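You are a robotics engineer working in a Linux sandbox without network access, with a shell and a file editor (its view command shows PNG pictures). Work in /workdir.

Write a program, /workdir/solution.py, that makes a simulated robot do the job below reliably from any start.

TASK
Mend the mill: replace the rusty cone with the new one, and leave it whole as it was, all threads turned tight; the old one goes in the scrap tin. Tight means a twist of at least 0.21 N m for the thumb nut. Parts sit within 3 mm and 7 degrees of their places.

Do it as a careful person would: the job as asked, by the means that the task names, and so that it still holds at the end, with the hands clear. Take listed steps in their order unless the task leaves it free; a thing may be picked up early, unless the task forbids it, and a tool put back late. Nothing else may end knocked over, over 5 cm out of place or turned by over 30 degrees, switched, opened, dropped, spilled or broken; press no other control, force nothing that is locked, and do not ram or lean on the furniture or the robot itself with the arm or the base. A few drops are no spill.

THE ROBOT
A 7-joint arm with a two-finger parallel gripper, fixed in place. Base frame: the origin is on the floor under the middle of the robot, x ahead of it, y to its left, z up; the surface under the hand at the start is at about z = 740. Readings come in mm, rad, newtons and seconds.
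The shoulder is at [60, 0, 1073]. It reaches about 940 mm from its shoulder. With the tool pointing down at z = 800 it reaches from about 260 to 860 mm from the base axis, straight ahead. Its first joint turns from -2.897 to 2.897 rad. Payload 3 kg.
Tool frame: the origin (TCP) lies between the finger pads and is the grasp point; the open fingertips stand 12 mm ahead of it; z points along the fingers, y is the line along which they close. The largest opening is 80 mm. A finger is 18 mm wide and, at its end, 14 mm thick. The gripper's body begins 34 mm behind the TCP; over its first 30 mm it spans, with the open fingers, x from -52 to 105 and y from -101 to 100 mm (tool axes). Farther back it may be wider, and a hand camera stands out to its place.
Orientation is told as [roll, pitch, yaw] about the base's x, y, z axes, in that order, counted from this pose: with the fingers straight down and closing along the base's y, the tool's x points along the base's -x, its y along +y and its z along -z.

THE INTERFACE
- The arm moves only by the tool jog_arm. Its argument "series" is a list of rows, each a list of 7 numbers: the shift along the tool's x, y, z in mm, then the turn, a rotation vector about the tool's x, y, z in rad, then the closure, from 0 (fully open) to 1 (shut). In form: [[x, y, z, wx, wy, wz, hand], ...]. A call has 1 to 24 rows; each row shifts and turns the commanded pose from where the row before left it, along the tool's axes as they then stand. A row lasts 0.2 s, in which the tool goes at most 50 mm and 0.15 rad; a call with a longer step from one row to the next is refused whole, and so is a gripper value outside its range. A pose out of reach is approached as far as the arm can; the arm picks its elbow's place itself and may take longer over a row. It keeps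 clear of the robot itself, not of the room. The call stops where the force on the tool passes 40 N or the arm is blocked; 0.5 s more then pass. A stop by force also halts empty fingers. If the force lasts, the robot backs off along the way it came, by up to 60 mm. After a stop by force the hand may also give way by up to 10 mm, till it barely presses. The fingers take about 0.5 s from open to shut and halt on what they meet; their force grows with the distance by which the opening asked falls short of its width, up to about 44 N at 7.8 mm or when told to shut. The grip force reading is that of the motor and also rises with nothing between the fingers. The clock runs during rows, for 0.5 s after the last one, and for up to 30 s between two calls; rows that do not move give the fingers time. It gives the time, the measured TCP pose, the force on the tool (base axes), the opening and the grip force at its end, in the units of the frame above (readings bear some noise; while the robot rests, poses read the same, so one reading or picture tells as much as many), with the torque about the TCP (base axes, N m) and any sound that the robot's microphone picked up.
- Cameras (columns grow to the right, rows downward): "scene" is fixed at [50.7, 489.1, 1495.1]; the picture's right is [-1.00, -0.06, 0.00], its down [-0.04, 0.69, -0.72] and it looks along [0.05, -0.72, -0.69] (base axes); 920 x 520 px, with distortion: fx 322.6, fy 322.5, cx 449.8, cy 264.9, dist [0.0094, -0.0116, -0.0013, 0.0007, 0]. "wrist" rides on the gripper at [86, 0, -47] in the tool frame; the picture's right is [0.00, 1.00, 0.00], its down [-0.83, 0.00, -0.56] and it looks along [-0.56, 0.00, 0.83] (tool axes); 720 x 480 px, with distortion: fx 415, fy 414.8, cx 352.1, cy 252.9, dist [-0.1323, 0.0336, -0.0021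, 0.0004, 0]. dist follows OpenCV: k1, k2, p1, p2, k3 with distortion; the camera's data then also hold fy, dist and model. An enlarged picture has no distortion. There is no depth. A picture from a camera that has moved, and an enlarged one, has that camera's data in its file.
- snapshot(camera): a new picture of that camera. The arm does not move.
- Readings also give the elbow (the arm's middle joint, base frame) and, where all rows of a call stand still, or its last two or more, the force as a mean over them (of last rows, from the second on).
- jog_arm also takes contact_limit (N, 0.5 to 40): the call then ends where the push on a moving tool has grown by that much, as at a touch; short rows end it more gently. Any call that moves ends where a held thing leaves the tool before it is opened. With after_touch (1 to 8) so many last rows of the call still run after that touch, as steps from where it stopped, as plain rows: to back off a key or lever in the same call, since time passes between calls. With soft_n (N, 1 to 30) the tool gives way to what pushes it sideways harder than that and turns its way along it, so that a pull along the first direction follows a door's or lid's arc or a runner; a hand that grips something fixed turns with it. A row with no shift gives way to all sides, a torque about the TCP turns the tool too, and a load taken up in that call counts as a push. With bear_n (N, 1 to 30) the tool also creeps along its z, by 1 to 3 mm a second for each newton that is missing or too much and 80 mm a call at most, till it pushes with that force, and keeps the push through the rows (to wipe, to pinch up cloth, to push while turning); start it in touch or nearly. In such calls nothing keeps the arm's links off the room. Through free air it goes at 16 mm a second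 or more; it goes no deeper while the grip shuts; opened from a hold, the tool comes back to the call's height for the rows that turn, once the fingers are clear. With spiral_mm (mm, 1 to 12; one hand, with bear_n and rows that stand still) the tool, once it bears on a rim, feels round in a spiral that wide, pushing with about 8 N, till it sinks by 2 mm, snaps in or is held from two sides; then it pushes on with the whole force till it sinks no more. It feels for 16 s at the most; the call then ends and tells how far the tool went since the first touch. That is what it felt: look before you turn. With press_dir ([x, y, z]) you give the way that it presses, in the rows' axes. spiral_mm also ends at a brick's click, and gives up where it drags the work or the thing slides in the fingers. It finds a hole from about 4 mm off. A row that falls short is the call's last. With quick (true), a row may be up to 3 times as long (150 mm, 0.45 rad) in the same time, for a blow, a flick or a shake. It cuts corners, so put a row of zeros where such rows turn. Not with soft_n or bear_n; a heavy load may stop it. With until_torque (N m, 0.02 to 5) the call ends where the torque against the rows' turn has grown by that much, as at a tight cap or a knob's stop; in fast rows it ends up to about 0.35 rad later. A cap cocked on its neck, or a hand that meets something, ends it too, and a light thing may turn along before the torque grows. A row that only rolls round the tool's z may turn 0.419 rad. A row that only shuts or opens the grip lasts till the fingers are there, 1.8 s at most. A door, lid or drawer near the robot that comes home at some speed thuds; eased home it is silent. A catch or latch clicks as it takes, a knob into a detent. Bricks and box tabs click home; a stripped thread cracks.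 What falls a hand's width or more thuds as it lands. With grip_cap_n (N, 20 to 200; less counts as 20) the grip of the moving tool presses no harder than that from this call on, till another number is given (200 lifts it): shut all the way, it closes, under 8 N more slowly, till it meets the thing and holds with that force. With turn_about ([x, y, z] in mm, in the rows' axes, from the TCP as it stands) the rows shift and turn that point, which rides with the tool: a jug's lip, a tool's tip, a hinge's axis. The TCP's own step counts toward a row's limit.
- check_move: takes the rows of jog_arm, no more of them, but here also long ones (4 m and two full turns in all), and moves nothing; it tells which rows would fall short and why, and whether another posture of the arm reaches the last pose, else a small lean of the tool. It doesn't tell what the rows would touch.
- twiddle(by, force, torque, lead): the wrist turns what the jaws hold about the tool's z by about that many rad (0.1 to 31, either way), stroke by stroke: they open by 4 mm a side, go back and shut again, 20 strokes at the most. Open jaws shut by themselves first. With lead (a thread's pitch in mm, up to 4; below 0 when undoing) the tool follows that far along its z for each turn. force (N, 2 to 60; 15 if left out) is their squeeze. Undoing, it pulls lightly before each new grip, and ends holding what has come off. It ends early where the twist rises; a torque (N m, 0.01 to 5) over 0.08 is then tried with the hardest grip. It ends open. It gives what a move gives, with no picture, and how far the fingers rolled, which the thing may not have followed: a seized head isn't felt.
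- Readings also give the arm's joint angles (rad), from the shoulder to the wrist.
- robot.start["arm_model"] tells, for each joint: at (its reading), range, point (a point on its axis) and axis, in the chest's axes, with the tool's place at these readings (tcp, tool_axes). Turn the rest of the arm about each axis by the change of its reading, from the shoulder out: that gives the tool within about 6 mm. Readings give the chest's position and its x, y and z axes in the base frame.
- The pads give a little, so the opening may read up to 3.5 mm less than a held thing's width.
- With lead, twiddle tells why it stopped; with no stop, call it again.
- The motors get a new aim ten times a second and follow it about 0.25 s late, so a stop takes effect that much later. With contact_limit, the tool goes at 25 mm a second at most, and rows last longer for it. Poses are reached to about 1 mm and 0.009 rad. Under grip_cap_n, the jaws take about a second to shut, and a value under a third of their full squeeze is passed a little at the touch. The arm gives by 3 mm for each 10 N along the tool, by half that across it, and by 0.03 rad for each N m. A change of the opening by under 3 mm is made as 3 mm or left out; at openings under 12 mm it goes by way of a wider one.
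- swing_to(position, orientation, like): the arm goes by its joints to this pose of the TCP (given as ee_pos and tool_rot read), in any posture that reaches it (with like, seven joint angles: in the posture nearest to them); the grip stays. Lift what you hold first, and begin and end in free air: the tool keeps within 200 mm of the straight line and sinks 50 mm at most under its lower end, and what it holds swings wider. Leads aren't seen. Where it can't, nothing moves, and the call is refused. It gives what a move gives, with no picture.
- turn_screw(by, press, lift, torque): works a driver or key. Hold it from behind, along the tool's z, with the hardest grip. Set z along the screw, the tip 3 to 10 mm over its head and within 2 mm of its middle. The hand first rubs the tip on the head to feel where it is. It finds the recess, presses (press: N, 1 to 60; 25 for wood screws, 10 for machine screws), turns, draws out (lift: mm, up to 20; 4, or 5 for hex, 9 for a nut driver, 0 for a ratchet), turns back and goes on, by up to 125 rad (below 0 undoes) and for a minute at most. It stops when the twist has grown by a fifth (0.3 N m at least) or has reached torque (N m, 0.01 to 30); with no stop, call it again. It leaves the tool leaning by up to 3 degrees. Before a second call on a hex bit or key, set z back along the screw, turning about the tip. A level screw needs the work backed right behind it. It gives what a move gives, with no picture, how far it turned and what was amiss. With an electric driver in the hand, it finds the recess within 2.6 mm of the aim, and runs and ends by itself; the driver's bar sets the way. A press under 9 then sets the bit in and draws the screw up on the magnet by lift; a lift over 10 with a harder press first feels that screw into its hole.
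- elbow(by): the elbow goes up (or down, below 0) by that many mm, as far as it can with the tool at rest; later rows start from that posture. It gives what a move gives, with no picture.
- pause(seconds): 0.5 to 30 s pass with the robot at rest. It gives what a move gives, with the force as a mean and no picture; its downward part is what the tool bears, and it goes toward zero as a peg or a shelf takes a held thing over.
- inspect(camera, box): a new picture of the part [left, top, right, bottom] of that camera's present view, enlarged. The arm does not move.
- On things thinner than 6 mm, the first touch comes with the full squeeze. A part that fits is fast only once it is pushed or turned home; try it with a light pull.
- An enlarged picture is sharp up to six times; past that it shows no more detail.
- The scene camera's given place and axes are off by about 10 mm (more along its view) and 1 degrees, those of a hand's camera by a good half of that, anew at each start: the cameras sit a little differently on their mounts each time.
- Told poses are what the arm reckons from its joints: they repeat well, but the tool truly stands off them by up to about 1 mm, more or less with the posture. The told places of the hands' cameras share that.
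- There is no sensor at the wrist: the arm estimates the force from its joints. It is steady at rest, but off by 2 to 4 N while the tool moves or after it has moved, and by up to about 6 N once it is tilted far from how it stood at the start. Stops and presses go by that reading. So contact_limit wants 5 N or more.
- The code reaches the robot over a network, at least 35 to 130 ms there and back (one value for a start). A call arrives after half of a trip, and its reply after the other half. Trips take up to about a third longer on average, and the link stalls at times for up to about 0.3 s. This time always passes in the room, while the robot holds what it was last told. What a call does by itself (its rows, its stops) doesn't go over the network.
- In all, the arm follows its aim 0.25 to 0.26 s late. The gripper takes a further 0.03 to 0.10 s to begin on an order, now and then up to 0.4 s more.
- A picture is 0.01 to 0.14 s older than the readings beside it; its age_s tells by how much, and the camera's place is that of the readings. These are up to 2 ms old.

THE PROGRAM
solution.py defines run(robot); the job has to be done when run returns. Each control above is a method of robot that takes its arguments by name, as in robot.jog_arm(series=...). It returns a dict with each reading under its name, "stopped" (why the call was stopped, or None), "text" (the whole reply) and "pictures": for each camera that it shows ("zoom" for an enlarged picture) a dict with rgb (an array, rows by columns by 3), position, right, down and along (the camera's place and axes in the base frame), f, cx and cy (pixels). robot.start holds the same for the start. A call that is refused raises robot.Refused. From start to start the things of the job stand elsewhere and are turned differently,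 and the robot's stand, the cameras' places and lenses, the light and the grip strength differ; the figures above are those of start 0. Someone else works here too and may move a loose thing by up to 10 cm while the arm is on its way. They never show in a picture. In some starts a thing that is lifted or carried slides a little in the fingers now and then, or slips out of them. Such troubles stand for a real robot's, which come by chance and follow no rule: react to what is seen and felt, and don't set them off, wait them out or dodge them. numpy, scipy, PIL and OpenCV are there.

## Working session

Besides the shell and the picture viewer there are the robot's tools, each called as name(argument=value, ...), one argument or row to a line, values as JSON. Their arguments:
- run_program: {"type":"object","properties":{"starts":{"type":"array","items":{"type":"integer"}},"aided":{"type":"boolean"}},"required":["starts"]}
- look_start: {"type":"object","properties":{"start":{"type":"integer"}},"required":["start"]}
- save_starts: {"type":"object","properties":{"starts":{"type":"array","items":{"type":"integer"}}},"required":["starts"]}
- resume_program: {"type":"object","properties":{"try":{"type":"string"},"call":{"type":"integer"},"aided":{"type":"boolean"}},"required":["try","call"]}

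Start 0 reads:
time: 0.0
ee_pos: [435.4, -21.7, 1074.4]
tool_rot: [0.0, 0.0, 0.0]
wrist_force: [0.0, 0.0, 0.0]
ft_torque: [0.01, -0.02, -0.01]
width: 80.0
gripper_force: 0.0
joint angles: [-0.033, -0.536, -0.024, 2.59, -0.012, 1.087, -0.045]
elbow: [-30.1, 1.1, 1387.1]
chest position: [-0.1, -0.0, 1073.0]
chest axes: [[1.0, 0.0, 0.0], [0.0, 1.0, 0.0], [0.0, 0.0, 1.0]]
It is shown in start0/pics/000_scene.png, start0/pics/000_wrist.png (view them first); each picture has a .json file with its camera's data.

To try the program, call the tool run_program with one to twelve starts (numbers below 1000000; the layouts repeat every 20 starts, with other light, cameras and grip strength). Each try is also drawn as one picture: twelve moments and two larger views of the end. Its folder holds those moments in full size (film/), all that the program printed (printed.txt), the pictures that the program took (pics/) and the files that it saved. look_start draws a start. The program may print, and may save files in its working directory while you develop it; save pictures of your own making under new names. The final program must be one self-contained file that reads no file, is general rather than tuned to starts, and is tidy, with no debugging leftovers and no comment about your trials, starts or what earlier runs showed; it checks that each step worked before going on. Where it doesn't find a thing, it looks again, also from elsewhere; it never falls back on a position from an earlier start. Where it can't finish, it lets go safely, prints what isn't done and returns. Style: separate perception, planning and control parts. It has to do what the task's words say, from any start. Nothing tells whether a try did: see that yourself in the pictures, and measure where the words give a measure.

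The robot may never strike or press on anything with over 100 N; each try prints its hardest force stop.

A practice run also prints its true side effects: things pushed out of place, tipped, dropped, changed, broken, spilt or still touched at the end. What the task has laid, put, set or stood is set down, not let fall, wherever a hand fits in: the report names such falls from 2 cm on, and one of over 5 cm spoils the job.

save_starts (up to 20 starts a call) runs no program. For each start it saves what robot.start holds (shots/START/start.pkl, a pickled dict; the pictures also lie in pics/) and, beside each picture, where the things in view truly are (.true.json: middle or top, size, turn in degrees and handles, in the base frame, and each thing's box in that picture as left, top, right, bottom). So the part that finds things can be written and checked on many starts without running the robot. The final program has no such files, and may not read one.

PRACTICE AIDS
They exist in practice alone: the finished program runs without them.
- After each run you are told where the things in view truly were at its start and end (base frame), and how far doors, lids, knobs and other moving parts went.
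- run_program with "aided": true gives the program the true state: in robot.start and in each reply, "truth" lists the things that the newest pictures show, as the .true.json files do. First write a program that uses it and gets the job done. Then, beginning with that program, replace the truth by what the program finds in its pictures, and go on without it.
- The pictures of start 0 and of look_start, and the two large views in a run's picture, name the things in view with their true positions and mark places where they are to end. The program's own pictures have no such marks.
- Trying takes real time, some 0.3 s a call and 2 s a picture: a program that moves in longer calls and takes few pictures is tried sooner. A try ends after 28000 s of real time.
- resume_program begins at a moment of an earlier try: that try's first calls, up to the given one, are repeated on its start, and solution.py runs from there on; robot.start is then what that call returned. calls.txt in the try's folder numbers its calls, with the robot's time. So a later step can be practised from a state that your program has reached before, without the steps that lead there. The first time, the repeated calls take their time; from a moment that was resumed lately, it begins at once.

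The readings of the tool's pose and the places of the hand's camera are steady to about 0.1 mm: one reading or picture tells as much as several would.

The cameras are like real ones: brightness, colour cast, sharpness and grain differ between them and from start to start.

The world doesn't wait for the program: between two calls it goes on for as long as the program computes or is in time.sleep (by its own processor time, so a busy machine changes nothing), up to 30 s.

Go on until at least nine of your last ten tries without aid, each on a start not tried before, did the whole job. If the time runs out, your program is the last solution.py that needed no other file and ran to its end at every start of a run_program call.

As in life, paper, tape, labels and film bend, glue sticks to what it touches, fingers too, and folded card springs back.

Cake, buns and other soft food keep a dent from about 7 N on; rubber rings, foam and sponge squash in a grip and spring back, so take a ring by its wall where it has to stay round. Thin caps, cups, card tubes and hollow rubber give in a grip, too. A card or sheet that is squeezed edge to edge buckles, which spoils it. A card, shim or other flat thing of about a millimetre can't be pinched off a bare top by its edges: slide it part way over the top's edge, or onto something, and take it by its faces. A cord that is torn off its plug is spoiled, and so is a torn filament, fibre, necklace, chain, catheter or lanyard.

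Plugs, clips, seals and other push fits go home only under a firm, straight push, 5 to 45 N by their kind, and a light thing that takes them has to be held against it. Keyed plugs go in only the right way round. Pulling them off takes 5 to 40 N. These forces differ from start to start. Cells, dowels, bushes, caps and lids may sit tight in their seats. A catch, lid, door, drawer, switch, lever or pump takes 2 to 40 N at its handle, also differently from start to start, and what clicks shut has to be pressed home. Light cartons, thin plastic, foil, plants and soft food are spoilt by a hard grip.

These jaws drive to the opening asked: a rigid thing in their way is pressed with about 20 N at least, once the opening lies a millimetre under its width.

```bash
cd /workdir; ls -laR . | head -50; cat start0/pics/*.json; nproc; free -g; python3 -c "import cv2, scipy, numpy; print(cv2.__version__, scipy.__version__, numpy.__version__)"
```

```text
.:
total 16
drwxr-xr-x  4 agent agent 4096 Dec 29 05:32 .
drwxr-xr-x 22 root  root  4096 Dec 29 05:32 ..
drwxr-xr-x  2 agent agent 4096 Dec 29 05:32 pics
drwxr-xr-x  3 agent agent 4096 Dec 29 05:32 start0

./pics:
total 8
drwxr-xr-x 2 agent agent 4096 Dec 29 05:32 .
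drwxr-xr-x 4 agent agent 4096 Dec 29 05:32 ..

./start0:
total 12
drwxr-xr-x 3 agent agent 4096 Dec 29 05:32 .
drwxr-xr-x 4 agent agent 4096 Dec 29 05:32 ..
drwxr-xr-x 2 agent agent 4096 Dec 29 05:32 pics

./start0/pics:
total 1140
drwxr-xr-x 2 agent agent   4096 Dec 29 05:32 .
drwxr-xr-x 3 agent agent   4096 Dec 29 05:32 ..
-rw-r--r-- 1 agent agent    274 Jan  1  1970 000_scene.json
-rw-r--r-- 1 agent agent 683894 Jan  1  1970 000_scene.png
-rw-r--r-- 1 agent agent    271 Jan  1  1970 000_wrist.json
-rw-r--r-- 1 agent agent 464663 Jan  1  1970 000_wrist.png
{"position": [50.7, 489.1, 1495.1], "right": [-0.9979, -0.0646, 0.0], "down": [-0.0445, 0.6876, -0.7247], "along": [0.0468, -0.7232, -0.689], "f": 322.6, "cx": 449.8, "cy": 264.9, "fy": 322.5, "dist": [0.0094, -0.0116, -0.0013, 0.0007, 0], "model": "radial", "age_s": 0.029}{"position": [349.6, -21.6, 1121.7], "right": [-0.0006, 1.0, 0.0007], "down": [0.8269, 0.0001, 0.5625], "along": [0.5625, 0.0009, -0.8269], "f": 415.0, "cx": 352.1, "cy": 252.9, "fy": 414.8, "dist": [-0.1323, 0.0336, -0.0021, 0.0004, 0], "model": "radial", "age_s": 0.02}2
               total        used        free      shared  buff/cache   available
Mem:               3           0           3           0           0           3
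Swap:              0           0           0
4.12.0 1.16.1 2.3.5
```

View /workdir/start0/pics/000_scene.png

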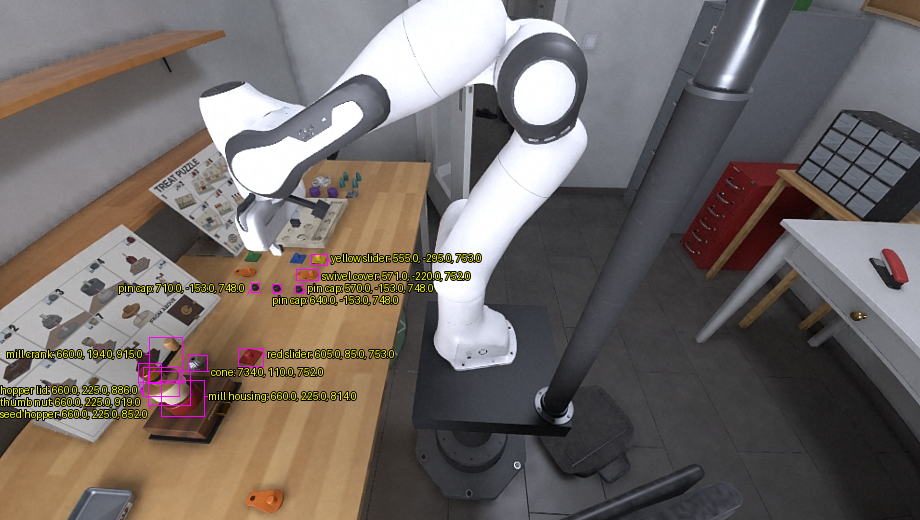

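View /workdir/start0/pics/000_wrist.png

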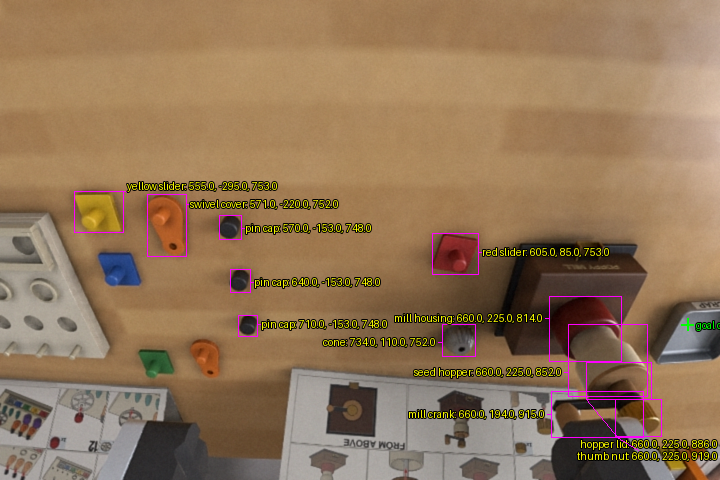

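save_starts(
  starts=[0,1,2,3,4,5,6,7,8,9,10,11,12,13,14,15,16,17,18,19],
)

```text
shots/0: start.pkl, pics/000_scene.true.json, pics/000_wrist.true.json
shots/1: start.pkl, pics/000_scene.true.json, pics/000_wrist.true.json
shots/2: start.pkl, pics/000_scene.true.json, pics/000_wrist.true.json
shots/3: start.pkl, pics/000_scene.true.json, pics/000_wrist.true.json
shots/4: start.pkl, pics/000_scene.true.json, pics/000_wrist.true.json
shots/5: start.pkl, pics/000_scene.true.json, pics/000_wrist.true.json
shots/6: start.pkl, pics/000_scene.true.json, pics/000_wrist.true.json
shots/7: start.pkl, pics/000_scene.true.json, pics/000_wrist.true.json
shots/8: start.pkl, pics/000_scene.true.json, pics/000_wrist.true.json
shots/9: start.pkl, pics/000_scene.true.json, pics/000_wrist.true.json
shots/10: start.pkl, pics/000_scene.true.json, pics/000_wrist.true.json
shots/11: start.pkl, pics/000_scene.true.json, pics/000_wrist.true.json
shots/12: start.pkl, pics/000_scene.true.json, pics/000_wrist.true.json
shots/13: start.pkl, pics/000_scene.true.json, pics/000_wrist.true.json
shots/14: start.pkl, pics/000_scene.true.json, pics/000_wrist.true.json
shots/15: start.pkl, pics/000_scene.true.json, pics/000_wrist.true.json
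shots/16: start.pkl, pics/000_scene.true.json, pics/000_wrist.true.json
shots/17: start.pkl, pics/000_scene.true.json, pics/000_wrist.true.json
shots/18: start.pkl, pics/000_scene.true.json, pics/000_wrist.true.json
shots/19: start.pkl, pics/000_scene.true.json, pics/000_wrist.true.json
```

look_start(
  start=1,
)

```text
time: 0.0
ee_pos: [316.0, 368.5, 1163.4]
tool_rot: [0.0, 0.0, 0.0]
wrist_force: [0.0, 0.2, -0.1]
ft_torque: [-0.02, 0.0, 0.0]
width: 80.0
gripper_force: 0.0
joint angles: [0.935, -0.351, 0.024, 2.204, 0.009, 1.288, 0.956]
elbow: [40.1, -24.1, 1398.1]
chest position: [-0.0, -0.0, 1073.1]
chest axes: [[1.0, 0.0, 0.0], [0.0, 1.0, 0.0], [0.0, 0.0, 1.0]]
pictures: runs/002_start1/pics/000_scene.png, runs/002_start1/pics/000_wrist.png
```

```bash
cd /workdir; ls -R shots/0 runs; cat shots/0/pics/000_wrist.true.json; echo; cat shots/0/pics/000_scene.true.json; python3 -c "
import pickle
d=pickle.load(open('shots/0/start.pkl','rb'))
for k,v in d.items():
    if k!='pictures': print(k,':',v)
for k,v in d['pictures'].items():
    print(k,{a:(b if a!='rgb' else b.shape) for a,b in v.items()})
"
```

```text
runs:
002_start1

runs/002_start1:
pics

runs/002_start1/pics:
000_scene.json
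000_scene.png
000_wrist.json
000_wrist.png

shots/0:
pics
start.pkl

shots/0/pics:
000_scene.json
000_scene.png
000_scene.true.json
000_wrist.json
000_wrist.png
000_wrist.true.json
{"time_s": 0.0, "things": [{"name": "cone", "centre": [734.0, 110.0, 752.0], "size": [40.0, 40.0, 24.0], "yaw": 167.0, "tilt": 0, "foot_top_z": [740.0, 764.0], "box": [442, 324, 475, 356]}, {"name": "mill housing", "centre": [660.0, 225.0, 814.0], "size": [63.0, 63.0, 52.0], "yaw": -90.0, "tilt": 0, "foot_top_z": [788.0, 840.0], "box": [549, 296, 621, 361]}, {"name": "seed hopper", "centre": [660.0, 225.0, 852.0], "size": [59.0, 59.0, 56.0], "yaw": -90.0, "tilt": 0, "foot_top_z": [824.0, 880.0], "box": [568, 324, 647, 396]}, {"name": "hopper lid", "centre": [660.0, 225.0, 886.0], "size": [59.0, 59.0, 24.0], "yaw": -90.0, "tilt": 0, "foot_top_z": [874.0, 898.0], "box": [586, 362, 651, 399]}, {"name": "mill crank", "centre": [660.0, 194.0, 915.0], "size": [86.0, 24.0, 34.0], "yaw": -90.0, "tilt": 0, "foot_top_z": [898.0, 932.0], "box": [551, 391, 643, 437]}, {"name": "thumb nut", "centre": [660.0, 225.0, 919.0], "size": [30.0, 30.0, 18.0], "yaw": -90.0, "tilt": 0, "foot_top_z": [910.0, 928.0], "box": [615, 399, 661, 436]}, {"name": "scrap tin", "top": [727.0, 442.0, 744.0], "size": [94.0, 94.0], "yaw": -88.0}, {"name": "pin cap", "centre": [570.0, -153.0, 748.0], "size": [20.0, 20.0, 16.0], "yaw": -90.0, "tilt": 0, "foot_top_z": [740.0, 756.0], "box": [219, 215, 241, 239]}, {"name": "red slider", "centre": [605.0, 85.0, 753.0], "size": [40.0, 44.0, 26.0], "yaw": -100.0, "tilt": 0, "foot_top_z": [740.0, 766.0], "box": [432, 233, 478, 274]}, {"name": "swivel cover", "centre": [571.0, -220.0, 752.0], "size": [38.0, 71.0, 24.0], "yaw": -90.0, "tilt": 0, "foot_top_z": [740.0, 764.0], "box": [147, 194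, 186, 256]}, {"name": "pin cap", "centre": [640.0, -153.0, 748.0], "size": [20.0, 20.0, 16.0], "yaw": -90.0, "tilt": 0, "foot_top_z": [740.0, 756.0], "box": [230, 269, 250, 292]}, {"name": "yellow slider", "centre": [555.0, -295.0, 753.0], "size": [40.0, 44.0, 26.0], "yaw": -90.0, "tilt": 0, "foot_top_z": [740.0, 766.0], "box": [74, 191, 123, 232]}, {"name": "pin cap", "centre": [710.0, -153.0, 748.0], "size": [20.0, 20.0, 16.0], "yaw": -90.0, "tilt": 0, "foot_top_z": [740.0, 756.0], "box": [238, 315, 257, 336]}]}
{"time_s": 0.0, "things": [{"name": "cone", "centre": [734.0, 110.0, 752.0], "size": [40.0, 40.0, 24.0], "yaw": 167.0, "tilt": 0, "foot_top_z": [740.0, 764.0], "box": [188, 355, 207, 371]}, {"name": "mill housing", "centre": [660.0, 225.0, 814.0], "size": [63.0, 63.0, 52.0], "yaw": -90.0, "tilt": 0, "foot_top_z": [788.0, 840.0], "box": [161, 380, 204, 416]}, {"name": "seed hopper", "centre": [660.0, 225.0, 852.0], "size": [59.0, 59.0, 56.0], "yaw": -90.0, "tilt": 0, "foot_top_z": [824.0, 880.0], "box": [148, 371, 190, 405]}, {"name": "hopper lid", "centre": [660.0, 225.0, 886.0], "size": [59.0, 59.0, 24.0], "yaw": -90.0, "tilt": 0, "foot_top_z": [874.0, 898.0], "box": [143, 367, 179, 396]}, {"name": "mill crank", "centre": [660.0, 194.0, 915.0], "size": [86.0, 24.0, 34.0], "yaw": -90.0, "tilt": 0, "foot_top_z": [898.0, 932.0], "box": [149, 337, 182, 383]}, {"name": "thumb nut", "centre": [660.0, 225.0, 919.0], "size": [30.0, 30.0, 18.0], "yaw": -90.0, "tilt": 0, "foot_top_z": [910.0, 928.0], "box": [138, 363, 161, 382]}, {"name": "scrap tin", "top": [727.0, 442.0, 744.0], "size": [94.0, 94.0], "yaw": -88.0}, {"name": "pin cap", "centre": [570.0, -153.0, 748.0], "size": [20.0, 20.0, 16.0], "yaw": -90.0, "tilt": 0, "foot_top_z": [740.0, 756.0], "box": [295, 285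, 303, 293]}, {"name": "red slider", "centre": [605.0, 85.0, 753.0], "size": [40.0, 44.0, 26.0], "yaw": -100.0, "tilt": 0, "foot_top_z": [740.0, 766.0], "box": [238, 348, 263, 366]}, {"name": "swivel cover", "centre": [571.0, -220.0, 752.0], "size": [38.0, 71.0, 24.0], "yaw": -90.0, "tilt": 0, "foot_top_z": [740.0, 764.0], "box": [296, 269, 318, 280]}, {"name": "pin cap", "centre": [640.0, -153.0, 748.0], "size": [20.0, 20.0, 16.0], "yaw": -90.0, "tilt": 0, "foot_top_z": [740.0, 756.0], "box": [272, 284, 281, 292]}, {"name": "yellow slider", "centre": [555.0, -295.0, 753.0], "size": [40.0, 44.0, 26.0], "yaw": -90.0, "tilt": 0, "foot_top_z": [740.0, 766.0], "box": [311, 254, 327, 265]}, {"name": "pin cap", "centre": [710.0, -153.0, 748.0], "size": [20.0, 20.0, 16.0], "yaw": -90.0, "tilt": 0, "foot_top_z": [740.0, 756.0], "box": [251, 283, 259, 292]}]}stopped : None
text : time: 0.0
ee_pos: [435.4, -21.7, 1074.4]
tool_rot: [0.0, 0.0, 0.0]
wrist_force: [0.0, 0.0, 0.0]
ft_torque: [0.01, -0.02, -0.01]
width: 80.0
gripper_force: 0.0
joint angles: [-0.033, -0.536, -0.024, 2.59, -0.012, 1.087, -0.045]
elbow: [-30.1, 1.1, 1387.1]
chest position: [-0.1, -0.0, 1073.0]
chest axes: [[1.0, 0.0, 0.0], [0.0, 1.0, 0.0], [0.0, 0.0, 1.0]]
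time : 0.0
ee_pos : [435.4, -21.7, 1074.4]
tool_rot : [0.0, 0.0, 0.0]
wrist_force : [0.0, 0.0, 0.0]
ft_torque : [0.01, -0.02, -0.01]
width : 80.0
gripper_force : 0.0
joint angles : [-0.033, -0.536, -0.024, 2.59, -0.012, 1.087, -0.045]
elbow : [-30.1, 1.1, 1387.1]
chest position : [-0.1, -0.0, 1073.0]
chest axes : [[1.0, 0.0, 0.0], [0.0, 1.0, 0.0], [0.0, 0.0, 1.0]]
arm_model : {'at': [-0.03246, -0.53599, -0.02356, 2.59024, -0.01309, 1.08717, -0.04625], 'range': [[-2.86234, 2.86234], [-1.72788, 1.72788], [-2.86234, 2.86234], [0.10472, 3.03687], [-2.86234, 2.86234], [-0.57596, 3.12414], [-3.64774, 2.07694]], 'point': [[60.0, 0.0, 0.0], [60.0, 0.0, 0.0], [-101.3, 5.3, 271.7], [-30.5, 1.0, 313.8], [347.4, -17.7, 208.3], [347.4, -17.7, 208.3], [435.3, -21.8, 101.3]], 'axis': [[0.0, 0.0, 1.0], [0.0325, 0.9995, 0.0], [-0.5104, 0.0166, 0.8598], [0.0528, 0.9985, 0.012], [0.8843, -0.0411, -0.465], [0.0467, 0.9989, 0.0005], [0.0, 0.0005, -1.0]], 'slides': [False, False, False, False, False, False, False], 'tcp': [435.3, -21.7, 1.3], 'tool_axes': [[-1.0, 0.0005, 0.0001], [0.0005, 1.0, 0.0005], [0.0, 0.0005, -1.0]]}
scene {'position': array([  50.7,  489.1, 1495.1]), 'right': array([-0.9979, -0.0646,  0.    ]), 'down': array([-0.0445,  0.6876, -0.7247]), 'along': array([ 0.0468, -0.7232, -0.689 ]), 'f': 322.6, 'cx': 449.8, 'cy': 264.9, 'fy': 322.5, 'dist': array([ 0.0094, -0.0116, -0.0013,  0.0007,  0.    ]), 'model': 'radial', 'age_s': 0.029, 'rgb': (520, 920, 3)}
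wrist {'position': array([ 349.6,  -21.6, 1121.7]), 'right': array([-6.e-04,  1.e+00,  7.e-04]), 'down': array([8.269e-01, 1.000e-04, 5.625e-01]), 'along': array([ 0.5625,  0.0009, -0.8269]), 'f': 415.0, 'cx': 352.1, 'cy': 252.9, 'fy': 414.8, 'dist': array([-0.1323,  0.0336, -0.0021,  0.0004,  0.    ]), 'model': 'radial', 'age_s': 0.02, 'rgb': (480, 720, 3)}
```

View /workdir/runs/002_start1/pics/000_scene.png

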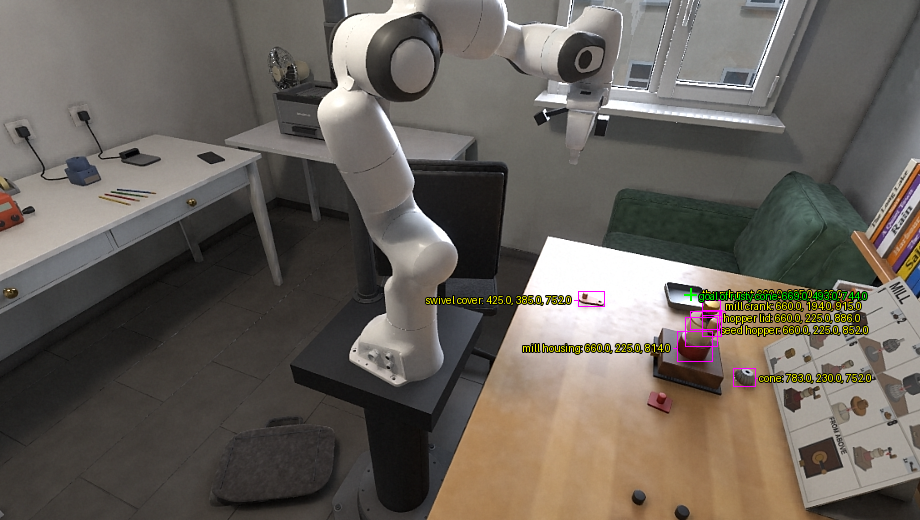

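View /workdir/runs/002_start1/pics/000_wrist.png

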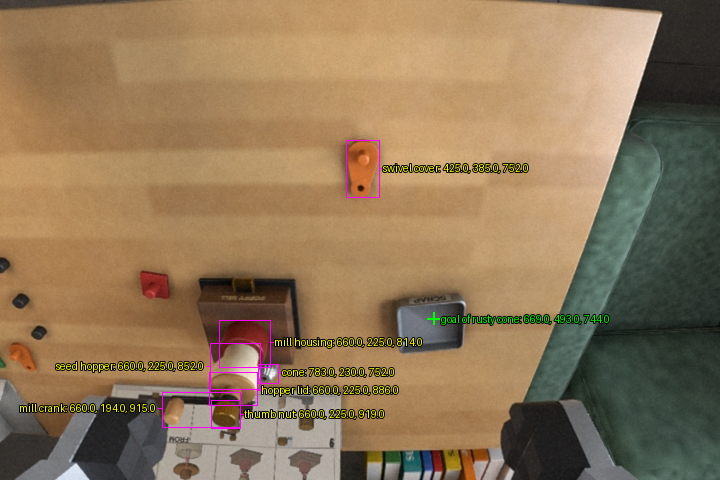

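```bash
cd /workdir; cat > tab.py <<'E'
import json,pickle
for s in range(20):
    d=pickle.load(open(f'shots/{s}/start.pkl','rb'))
    T={}
    for c in ('scene','wrist'):
        for t in json.load(open(f'shots/{s}/pics/000_{c}.true.json'))['things']:
            T[(t['name'],tuple(t.get('centre',t.get('top'))))]=t
    print('---',s,d['ee_pos'],d['tool_rot'],d['chest position'],'scene',d['pictures']['scene']['position'], d['pictures']['wrist']['f'], d['pictures']['wrist']['rgb'].shape)
    for (n,c),t in T.items():
        if n in('pin cap',): continue
        print('    ',n,c,t['size'],t['yaw'])
E
python3 tab.py
```

```text
--- 0 [435.4, -21.7, 1074.4] [0.0, 0.0, 0.0] [-0.1, -0.0, 1073.0] scene [  50.7  489.1 1495.1] 415.0 (480, 720, 3)
     cone (734.0, 110.0, 752.0) [40.0, 40.0, 24.0] 167.0
     mill housing (660.0, 225.0, 814.0) [63.0, 63.0, 52.0] -90.0
     seed hopper (660.0, 225.0, 852.0) [59.0, 59.0, 56.0] -90.0
     hopper lid (660.0, 225.0, 886.0) [59.0, 59.0, 24.0] -90.0
     mill crank (660.0, 194.0, 915.0) [86.0, 24.0, 34.0] -90.0
     thumb nut (660.0, 225.0, 919.0) [30.0, 30.0, 18.0] -90.0
     scrap tin (727.0, 442.0, 744.0) [94.0, 94.0] -88.0
     red slider (605.0, 85.0, 753.0) [40.0, 44.0, 26.0] -100.0
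     swivel cover (571.0, -220.0, 752.0) [38.0, 71.0, 24.0] -90.0
     yellow slider (555.0, -295.0, 753.0) [40.0, 44.0, 26.0] -90.0
--- 1 [316.0, 368.5, 1163.4] [0.0, 0.0, 0.0] [-0.0, -0.0, 1073.1] scene [ 393.9 -634.6 1494.1] 415.0 (480, 720, 3)
     cone (783.0, 230.0, 752.0) [40.0, 40.0, 24.0] 35.0
     mill housing (660.0, 225.0, 814.0) [63.0, 63.0, 52.0] -90.0
     seed hopper (660.0, 225.0, 852.0) [59.0, 59.0, 56.0] -90.0
     hopper lid (660.0, 225.0, 886.0) [59.0, 59.0, 24.0] -90.0
     mill crank (660.0, 194.0, 915.0) [86.0, 24.0, 34.0] -90.0
     thumb nut (660.0, 225.0, 919.0) [30.0, 30.0, 18.0] -90.0
     scrap tin (669.0, 493.0, 744.0) [94.0, 94.0] -83.0
     swivel cover (425.0, 385.0, 752.0) [38.0, 71.0, 24.0] -92.0
--- 2 [273.1, 436.5, 1128.7] [0.0, 0.0, 0.0] [-0.1, -0.1, 1073.3] scene [ 391.9 -490.  1337.5] 415.0 (480, 720, 3)
     cone (592.0, 115.0, 752.0) [40.0, 40.0, 24.0] 105.0
     mill housing (660.0, 325.0, 814.0) [63.0, 63.0, 52.0] -90.0
     seed hopper (660.0, 325.0, 852.0) [59.0, 59.0, 56.0] -90.0
     hopper lid (660.0, 325.0, 886.0) [59.0, 59.0, 24.0] -90.0
     mill crank (660.0, 294.0, 915.0) [86.0, 24.0, 34.0] -90.0
     thumb nut (660.0, 325.0, 919.0) [30.0, 30.0, 18.0] -90.0
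     scrap tin (663.0, 483.0, 744.0) [94.0, 94.0] -100.0
     swivel cover (425.0, 485.0, 752.0) [38.0, 71.0, 24.0] -92.0
--- 3 [333.0, 423.8, 1094.4] [0.0, 0.0, 0.0] [0.1, -0.0, 1073.3] scene [ 400.1 -637.4 1497.3] 415.0 (480, 720, 3)
     cone (771.0, -103.0, 752.0) [40.0, 40.0, 24.0] -159.0
     mill housing (660.0, 125.0, 814.0) [63.0, 63.0, 52.0] -90.0
     seed hopper (660.0, 125.0, 852.0) [59.0, 59.0, 56.0] -90.0
     hopper lid (660.0, 125.0, 886.0) [59.0, 59.0, 24.0] -90.0
     mill crank (660.0, 94.0, 915.0) [86.0, 24.0, 34.0] -90.0
     thumb nut (660.0, 125.0, 919.0) [30.0, 30.0, 18.0] -90.0
     scrap tin (719.0, 354.0, 744.0) [94.0, 94.0] -72.0
     swivel cover (425.0, 285.0, 752.0) [38.0, 71.0, 24.0] -92.0
--- 4 [497.4, -45.1, 1143.0] [0.0, 0.0, 0.0] [0.1, 0.0, 1073.0] scene [  62.7  498.1 1337.5] 415.0 (480, 720, 3)
     cone (710.0, -20.0, 752.0) [40.0, 40.0, 24.0] -101.0
     mill housing (660.0, 125.0, 814.0) [63.0, 63.0, 52.0] -90.0
     seed hopper (660.0, 125.0, 852.0) [59.0, 59.0, 56.0] -90.0
     hopper lid (660.0, 125.0, 886.0) [59.0, 59.0, 24.0] -90.0
     mill crank (660.0, 94.0, 915.0) [86.0, 24.0, 34.0] -90.0
     thumb nut (660.0, 125.0, 919.0) [30.0, 30.0, 18.0] -90.0
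     scrap tin (720.0, 369.0, 744.0) [94.0, 94.0] -122.0
     red slider (605.0, -15.0, 753.0) [40.0, 44.0, 26.0] -100.0
     poppy mill (655.0, 125.0, 832.0) [140.0, 150.0, 183.0] -90.0
--- 5 [343.6, 342.8, 1075.5] [0.0, 0.0, 0.0] [-0.0, 0.1, 1072.9] scene [ 221.4 -639.4 1494.8] 415.0 (480, 720, 3)
     cone (710.0, 81.0, 752.0) [40.0, 40.0, 24.0] -7.0
     mill housing (660.0, 225.0, 814.0) [63.0, 63.0, 52.0] -90.0
     seed hopper (660.0, 225.0, 852.0) [59.0, 59.0, 56.0] -90.0
     hopper lid (660.0, 225.0, 886.0) [59.0, 59.0, 24.0] -90.0
     mill crank (660.0, 194.0, 915.0) [86.0, 24.0, 34.0] -90.0
     thumb nut (660.0, 225.0, 919.0) [30.0, 30.0, 18.0] -90.0
     scrap tin (854.0, 392.0, 744.0) [94.0, 94.0] -94.0
     swivel cover (425.0, 385.0, 752.0) [38.0, 71.0, 24.0] -92.0
--- 6 [430.0, 302.6, 1114.0] [0.0, 0.0, -0.002] [-0.1, 0.2, 1073.1] scene [  64.5  650.1 1341.2] 415.0 (480, 720, 3)
     cone (780.0, 154.0, 752.0) [40.0, 40.0, 24.0] -159.0
     mill housing (660.0, 325.0, 814.0) [63.0, 63.0, 52.0] -90.0
     seed hopper (660.0, 325.0, 852.0) [59.0, 59.0, 56.0] -90.0
     hopper lid (660.0, 325.0, 886.0) [59.0, 59.0, 24.0] -90.0
     mill crank (660.0, 294.0, 915.0) [86.0, 24.0, 34.0] -90.0
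     thumb nut (660.0, 325.0, 919.0) [30.0, 30.0, 18.0] -90.0
     scrap tin (714.0, 486.0, 744.0) [94.0, 94.0] -87.0
     swivel cover (425.0, 485.0, 752.0) [38.0, 71.0, 24.0] -92.0
     poppy mill (655.0, 325.0, 832.0) [140.0, 150.0, 183.0] -90.0
     red slider (605.0, 185.0, 753.0) [40.0, 44.0, 26.0] -100.0
--- 7 [352.1, 167.6, 1163.8] [0.0, 0.0, 0.0] [-0.1, -0.0, 1073.0] scene [  62.6  499.1 1337.3] 415.0 (480, 720, 3)
     cone (752.0, -90.0, 752.0) [40.0, 40.0, 24.0] 110.0
     mill housing (710.0, 125.0, 814.0) [63.0, 63.0, 52.0] -90.0
     seed hopper (710.0, 125.0, 852.0) [59.0, 59.0, 56.0] -90.0
     hopper lid (710.0, 125.0, 886.0) [59.0, 59.0, 24.0] -90.0
     mill crank (710.0, 94.0, 915.0) [86.0, 24.0, 34.0] -90.0
     thumb nut (710.0, 125.0, 919.0) [30.0, 30.0, 18.0] -90.0
     scrap tin (769.0, 294.0, 744.0) [94.0, 94.0] -91.0
--- 8 [469.8, -44.3, 1138.2] [0.0, 0.0, -0.002] [0.0, -0.0, 1072.9] scene [  56.1  489.4 1336.6] 415.0 (480, 720, 3)
     cone (677.0, 92.0, 752.0) [40.0, 40.0, 24.0] -28.0
     mill housing (660.0, 225.0, 814.0) [63.0, 63.0, 52.0] -90.0
     seed hopper (660.0, 225.0, 852.0) [59.0, 59.0, 56.0] -90.0
     hopper lid (660.0, 225.0, 886.0) [59.0, 59.0, 24.0] -90.0
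     mill crank (660.0, 194.0, 915.0) [86.0, 24.0, 34.0] -90.0
     thumb nut (660.0, 225.0, 919.0) [30.0, 30.0, 18.0] -90.0
     scrap tin (709.0, 448.0, 744.0) [94.0, 94.0] -127.0
     red slider (605.0, 85.0, 753.0) [40.0, 44.0, 26.0] -100.0
     swivel cover (571.0, -220.0, 752.0) [38.0, 71.0, 24.0] -90.0
--- 9 [485.8, -123.2, 1171.0] [0.0, -0.002, 0.0] [-0.0, -0.1, 1073.1] scene [  50.  -635.7 1340.5] 415.0 (480, 720, 3)
     cone (667.0, -39.0, 752.0) [40.0, 40.0, 24.0] -141.0
     mill housing (660.0, 225.0, 814.0) [63.0, 63.0, 52.0] -90.0
     seed hopper (660.0, 225.0, 852.0) [59.0, 59.0, 56.0] -90.0
     hopper lid (660.0, 225.0, 886.0) [59.0, 59.0, 24.0] -90.0
     mill crank (660.0, 194.0, 915.0) [86.0, 24.0, 34.0] -90.0
     thumb nut (660.0, 225.0, 919.0) [30.0, 30.0, 18.0] -90.0
     scrap tin (665.0, 452.0, 744.0) [94.0, 94.0] -114.0
     swivel cover (571.0, -220.0, 752.0) [38.0, 71.0, 24.0] -90.0
--- 10 [493.2, -130.3, 1133.9] [0.0, 0.0, 0.0] [-0.1, -0.2, 1073.0] scene [ 220.2  487.6 1336.9] 415.0 (480, 720, 3)
     cone (669.0, -168.0, 752.0) [40.0, 40.0, 24.0] 67.0
     mill housing (660.0, 125.0, 814.0) [63.0, 63.0, 52.0] -90.0
     seed hopper (660.0, 125.0, 852.0) [59.0, 59.0, 56.0] -90.0
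     hopper lid (660.0, 125.0, 886.0) [59.0, 59.0, 24.0] -90.0
     mill crank (660.0, 94.0, 915.0) [86.0, 24.0, 34.0] -90.0
     thumb nut (660.0, 125.0, 919.0) [30.0, 30.0, 18.0] -90.0
     scrap tin (739.0, 283.0, 744.0) [94.0, 94.0] -104.0
     red slider (605.0, -15.0, 753.0) [40.0, 44.0, 26.0] -100.0
     swivel cover (571.0, -320.0, 752.0) [38.0, 71.0, 24.0] -90.0
--- 11 [382.5, -5.6, 1123.7] [0.002, 0.0, -0.002] [-0.1, -0.1, 1073.0] scene [  60.5  494.1 1336.4] 415.0 (480, 720, 3)
     cone (684.0, 62.0, 752.0) [40.0, 40.0, 24.0] 69.0
     mill housing (660.0, 225.0, 814.0) [63.0, 63.0, 52.0] -90.0
     seed hopper (660.0, 225.0, 852.0) [59.0, 59.0, 56.0] -90.0
     hopper lid (660.0, 225.0, 886.0) [59.0, 59.0, 24.0] -90.0
     mill crank (660.0, 194.0, 915.0) [86.0, 24.0, 34.0] -90.0
     thumb nut (660.0, 225.0, 919.0) [30.0, 30.0, 18.0] -90.0
     scrap tin (671.0, 465.0, 744.0) [94.0, 94.0] -82.0
     red slider (605.0, 85.0, 753.0) [40.0, 44.0, 26.0] -100.0
--- 12 [373.0, 20.1, 1158.2] [0.0, 0.0, 0.0] [-0.1, -0.0, 1073.2] scene [  60.   642.7 1496.8] 415.0 (480, 720, 3)
     cone (826.0, 128.0, 752.0) [40.0, 40.0, 24.0] -168.0
     mill housing (710.0, 125.0, 814.0) [63.0, 63.0, 52.0] -90.0
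     seed hopper (710.0, 125.0, 852.0) [59.0, 59.0, 56.0] -90.0
     hopper lid (710.0, 125.0, 886.0) [59.0, 59.0, 24.0] -90.0
     mill crank (710.0, 94.0, 915.0) [86.0, 24.0, 34.0] -90.0
     thumb nut (710.0, 125.0, 919.0) [30.0, 30.0, 18.0] -90.0
     scrap tin (696.0, 383.0, 744.0) [94.0, 94.0] -78.0
--- 13 [389.7, 338.5, 1145.7] [0.0, 0.0, 0.0] [-0.1, -0.1, 1073.0] scene [ 409.3 -490.2 1339. ] 415.0 (480, 720, 3)
     cone (713.0, -62.0, 752.0) [40.0, 40.0, 24.0] 127.0
     mill housing (660.0, 75.0, 814.0) [63.0, 63.0, 52.0] -90.0
     seed hopper (660.0, 75.0, 852.0) [59.0, 59.0, 56.0] -90.0
     hopper lid (660.0, 75.0, 886.0) [59.0, 59.0, 24.0] -90.0
     mill crank (660.0, 44.0, 915.0) [86.0, 24.0, 34.0] -90.0
     thumb nut (660.0, 75.0, 919.0) [30.0, 30.0, 18.0] -90.0
     scrap tin (714.0, 337.0, 744.0) [94.0, 94.0] -117.0
     swivel cover (425.0, 235.0, 752.0) [38.0, 71.0, 24.0] -92.0
--- 14 [383.6, 249.6, 1146.3] [0.002, 0.002, 0.0] [-0.0, 0.1, 1072.9] scene [ 402.9 -489.8 1494.7] 415.0 (480, 720, 3)
     cone (780.0, -23.0, 752.0) [40.0, 40.0, 24.0] 140.0
     mill housing (660.0, 75.0, 814.0) [63.0, 63.0, 52.0] -90.0
     seed hopper (660.0, 75.0, 852.0) [59.0, 59.0, 56.0] -90.0
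     hopper lid (660.0, 75.0, 886.0) [59.0, 59.0, 24.0] -90.0
     mill crank (660.0, 44.0, 915.0) [86.0, 24.0, 34.0] -90.0
     thumb nut (660.0, 75.0, 919.0) [30.0, 30.0, 18.0] -90.0
     scrap tin (726.0, 257.0, 744.0) [94.0, 94.0] -114.0
     swivel cover (425.0, 235.0, 752.0) [38.0, 71.0, 24.0] -92.0
--- 15 [421.0, 241.0, 1091.4] [0.0, -0.002, 0.0] [0.1, -0.1, 1073.0] scene [  53.9 -638.3 1336.7] 415.0 (480, 720, 3)
     cone (773.0, -89.0, 752.0) [40.0, 40.0, 24.0] -91.0
     mill housing (710.0, 75.0, 814.0) [63.0, 63.0, 52.0] -90.0
     seed hopper (710.0, 75.0, 852.0) [59.0, 59.0, 56.0] -90.0
     hopper lid (710.0, 75.0, 886.0) [59.0, 59.0, 24.0] -90.0
     mill crank (710.0, 44.0, 915.0) [86.0, 24.0, 34.0] -90.0
     thumb nut (710.0, 75.0, 919.0) [30.0, 30.0, 18.0] -90.0
     scrap tin (790.0, 342.0, 744.0) [94.0, 94.0] -62.0
     swivel cover (475.0, 235.0, 752.0) [38.0, 71.0, 24.0] -92.0
--- 16 [456.4, 132.5, 1169.3] [0.0, 0.0, 0.002] [-0.2, 0.1, 1073.0] scene [ 233.6 -493.8 1343.3] 415.0 (480, 720, 3)
     cone (741.0, 174.0, 752.0) [40.0, 40.0, 24.0] 7.0
     mill housing (660.0, 325.0, 814.0) [63.0, 63.0, 52.0] -90.0
     seed hopper (660.0, 325.0, 852.0) [59.0, 59.0, 56.0] -90.0
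     hopper lid (660.0, 325.0, 886.0) [59.0, 59.0, 24.0] -90.0
     mill crank (660.0, 294.0, 915.0) [86.0, 24.0, 34.0] -90.0
     thumb nut (660.0, 325.0, 919.0) [30.0, 30.0, 18.0] -90.0
     scrap tin (642.0, 535.0, 744.0) [94.0, 94.0] -121.0
--- 17 [372.5, 264.9, 1136.7] [0.0, -0.001, 0.0] [0.0, -0.0, 1072.9] scene [ 399.6 -639.3 1494.8] 415.0 (480, 720, 3)
     cone (770.0, 57.0, 752.0) [40.0, 40.0, 24.0] 43.0
     mill housing (660.0, 175.0, 814.0) [63.0, 63.0, 52.0] -90.0
     seed hopper (660.0, 175.0, 852.0) [59.0, 59.0, 56.0] -90.0
     hopper lid (660.0, 175.0, 886.0) [59.0, 59.0, 24.0] -90.0
     mill crank (660.0, 144.0, 915.0) [86.0, 24.0, 34.0] -90.0
     thumb nut (660.0, 175.0, 919.0) [30.0, 30.0, 18.0] -90.0
     scrap tin (632.0, 452.0, 744.0) [94.0, 94.0] -120.0
     swivel cover (425.0, 335.0, 752.0) [38.0, 71.0, 24.0] -92.0
--- 18 [391.5, 150.7, 1130.4] [0.002, 0.0, 0.0] [0.1, -0.1, 1073.0] scene [ 410.1 -639.2 1342.3] 415.0 (480, 720, 3)
     cone (676.0, 59.0, 752.0) [40.0, 40.0, 24.0] -137.0
     mill housing (660.0, 175.0, 814.0) [63.0, 63.0, 52.0] -90.0
     seed hopper (660.0, 175.0, 852.0) [59.0, 59.0, 56.0] -90.0
     hopper lid (660.0, 175.0, 886.0) [59.0, 59.0, 24.0] -90.0
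     mill crank (660.0, 144.0, 915.0) [86.0, 24.0, 34.0] -90.0
     thumb nut (660.0, 175.0, 919.0) [30.0, 30.0, 18.0] -90.0
     scrap tin (630.0, 442.0, 744.0) [94.0, 94.0] -95.0
     swivel cover (425.0, 335.0, 752.0) [38.0, 71.0, 24.0] -92.0
--- 19 [370.3, -255.9, 1161.9] [0.0, -0.001, 0.0] [0.1, -0.1, 1073.1] scene [ 396.7 -486.7 1339.1] 415.0 (480, 720, 3)
     cone (669.0, -94.0, 752.0) [40.0, 40.0, 24.0] 179.0
     mill housing (660.0, 75.0, 814.0) [63.0, 63.0, 52.0] -90.0
     seed hopper (660.0, 75.0, 852.0) [59.0, 59.0, 56.0] -90.0
     hopper lid (660.0, 75.0, 886.0) [59.0, 59.0, 24.0] -90.0
     mill crank (660.0, 44.0, 915.0) [86.0, 24.0, 34.0] -90.0
     thumb nut (660.0, 75.0, 919.0) [30.0, 30.0, 18.0] -90.0
     scrap tin (838.0, 270.0, 744.0) [94.0, 94.0] -83.0
```

```bash
cd /workdir; mkdir -p v; python3 -c "
from PIL import Image
for c,(w,h) in (('wrist',(480,320)),('scene',(506,286))):
    M=Image.new('RGB',(w*4,h*5))
    for s in range(20):
        M.paste(Image.open(f'shots/{s}/pics/000_{c}.png').resize((w,h)),((s%4)*w,(s//4)*h))
    M.save(f'v/all_{c}.png')
"
```

```text
(no output)
```

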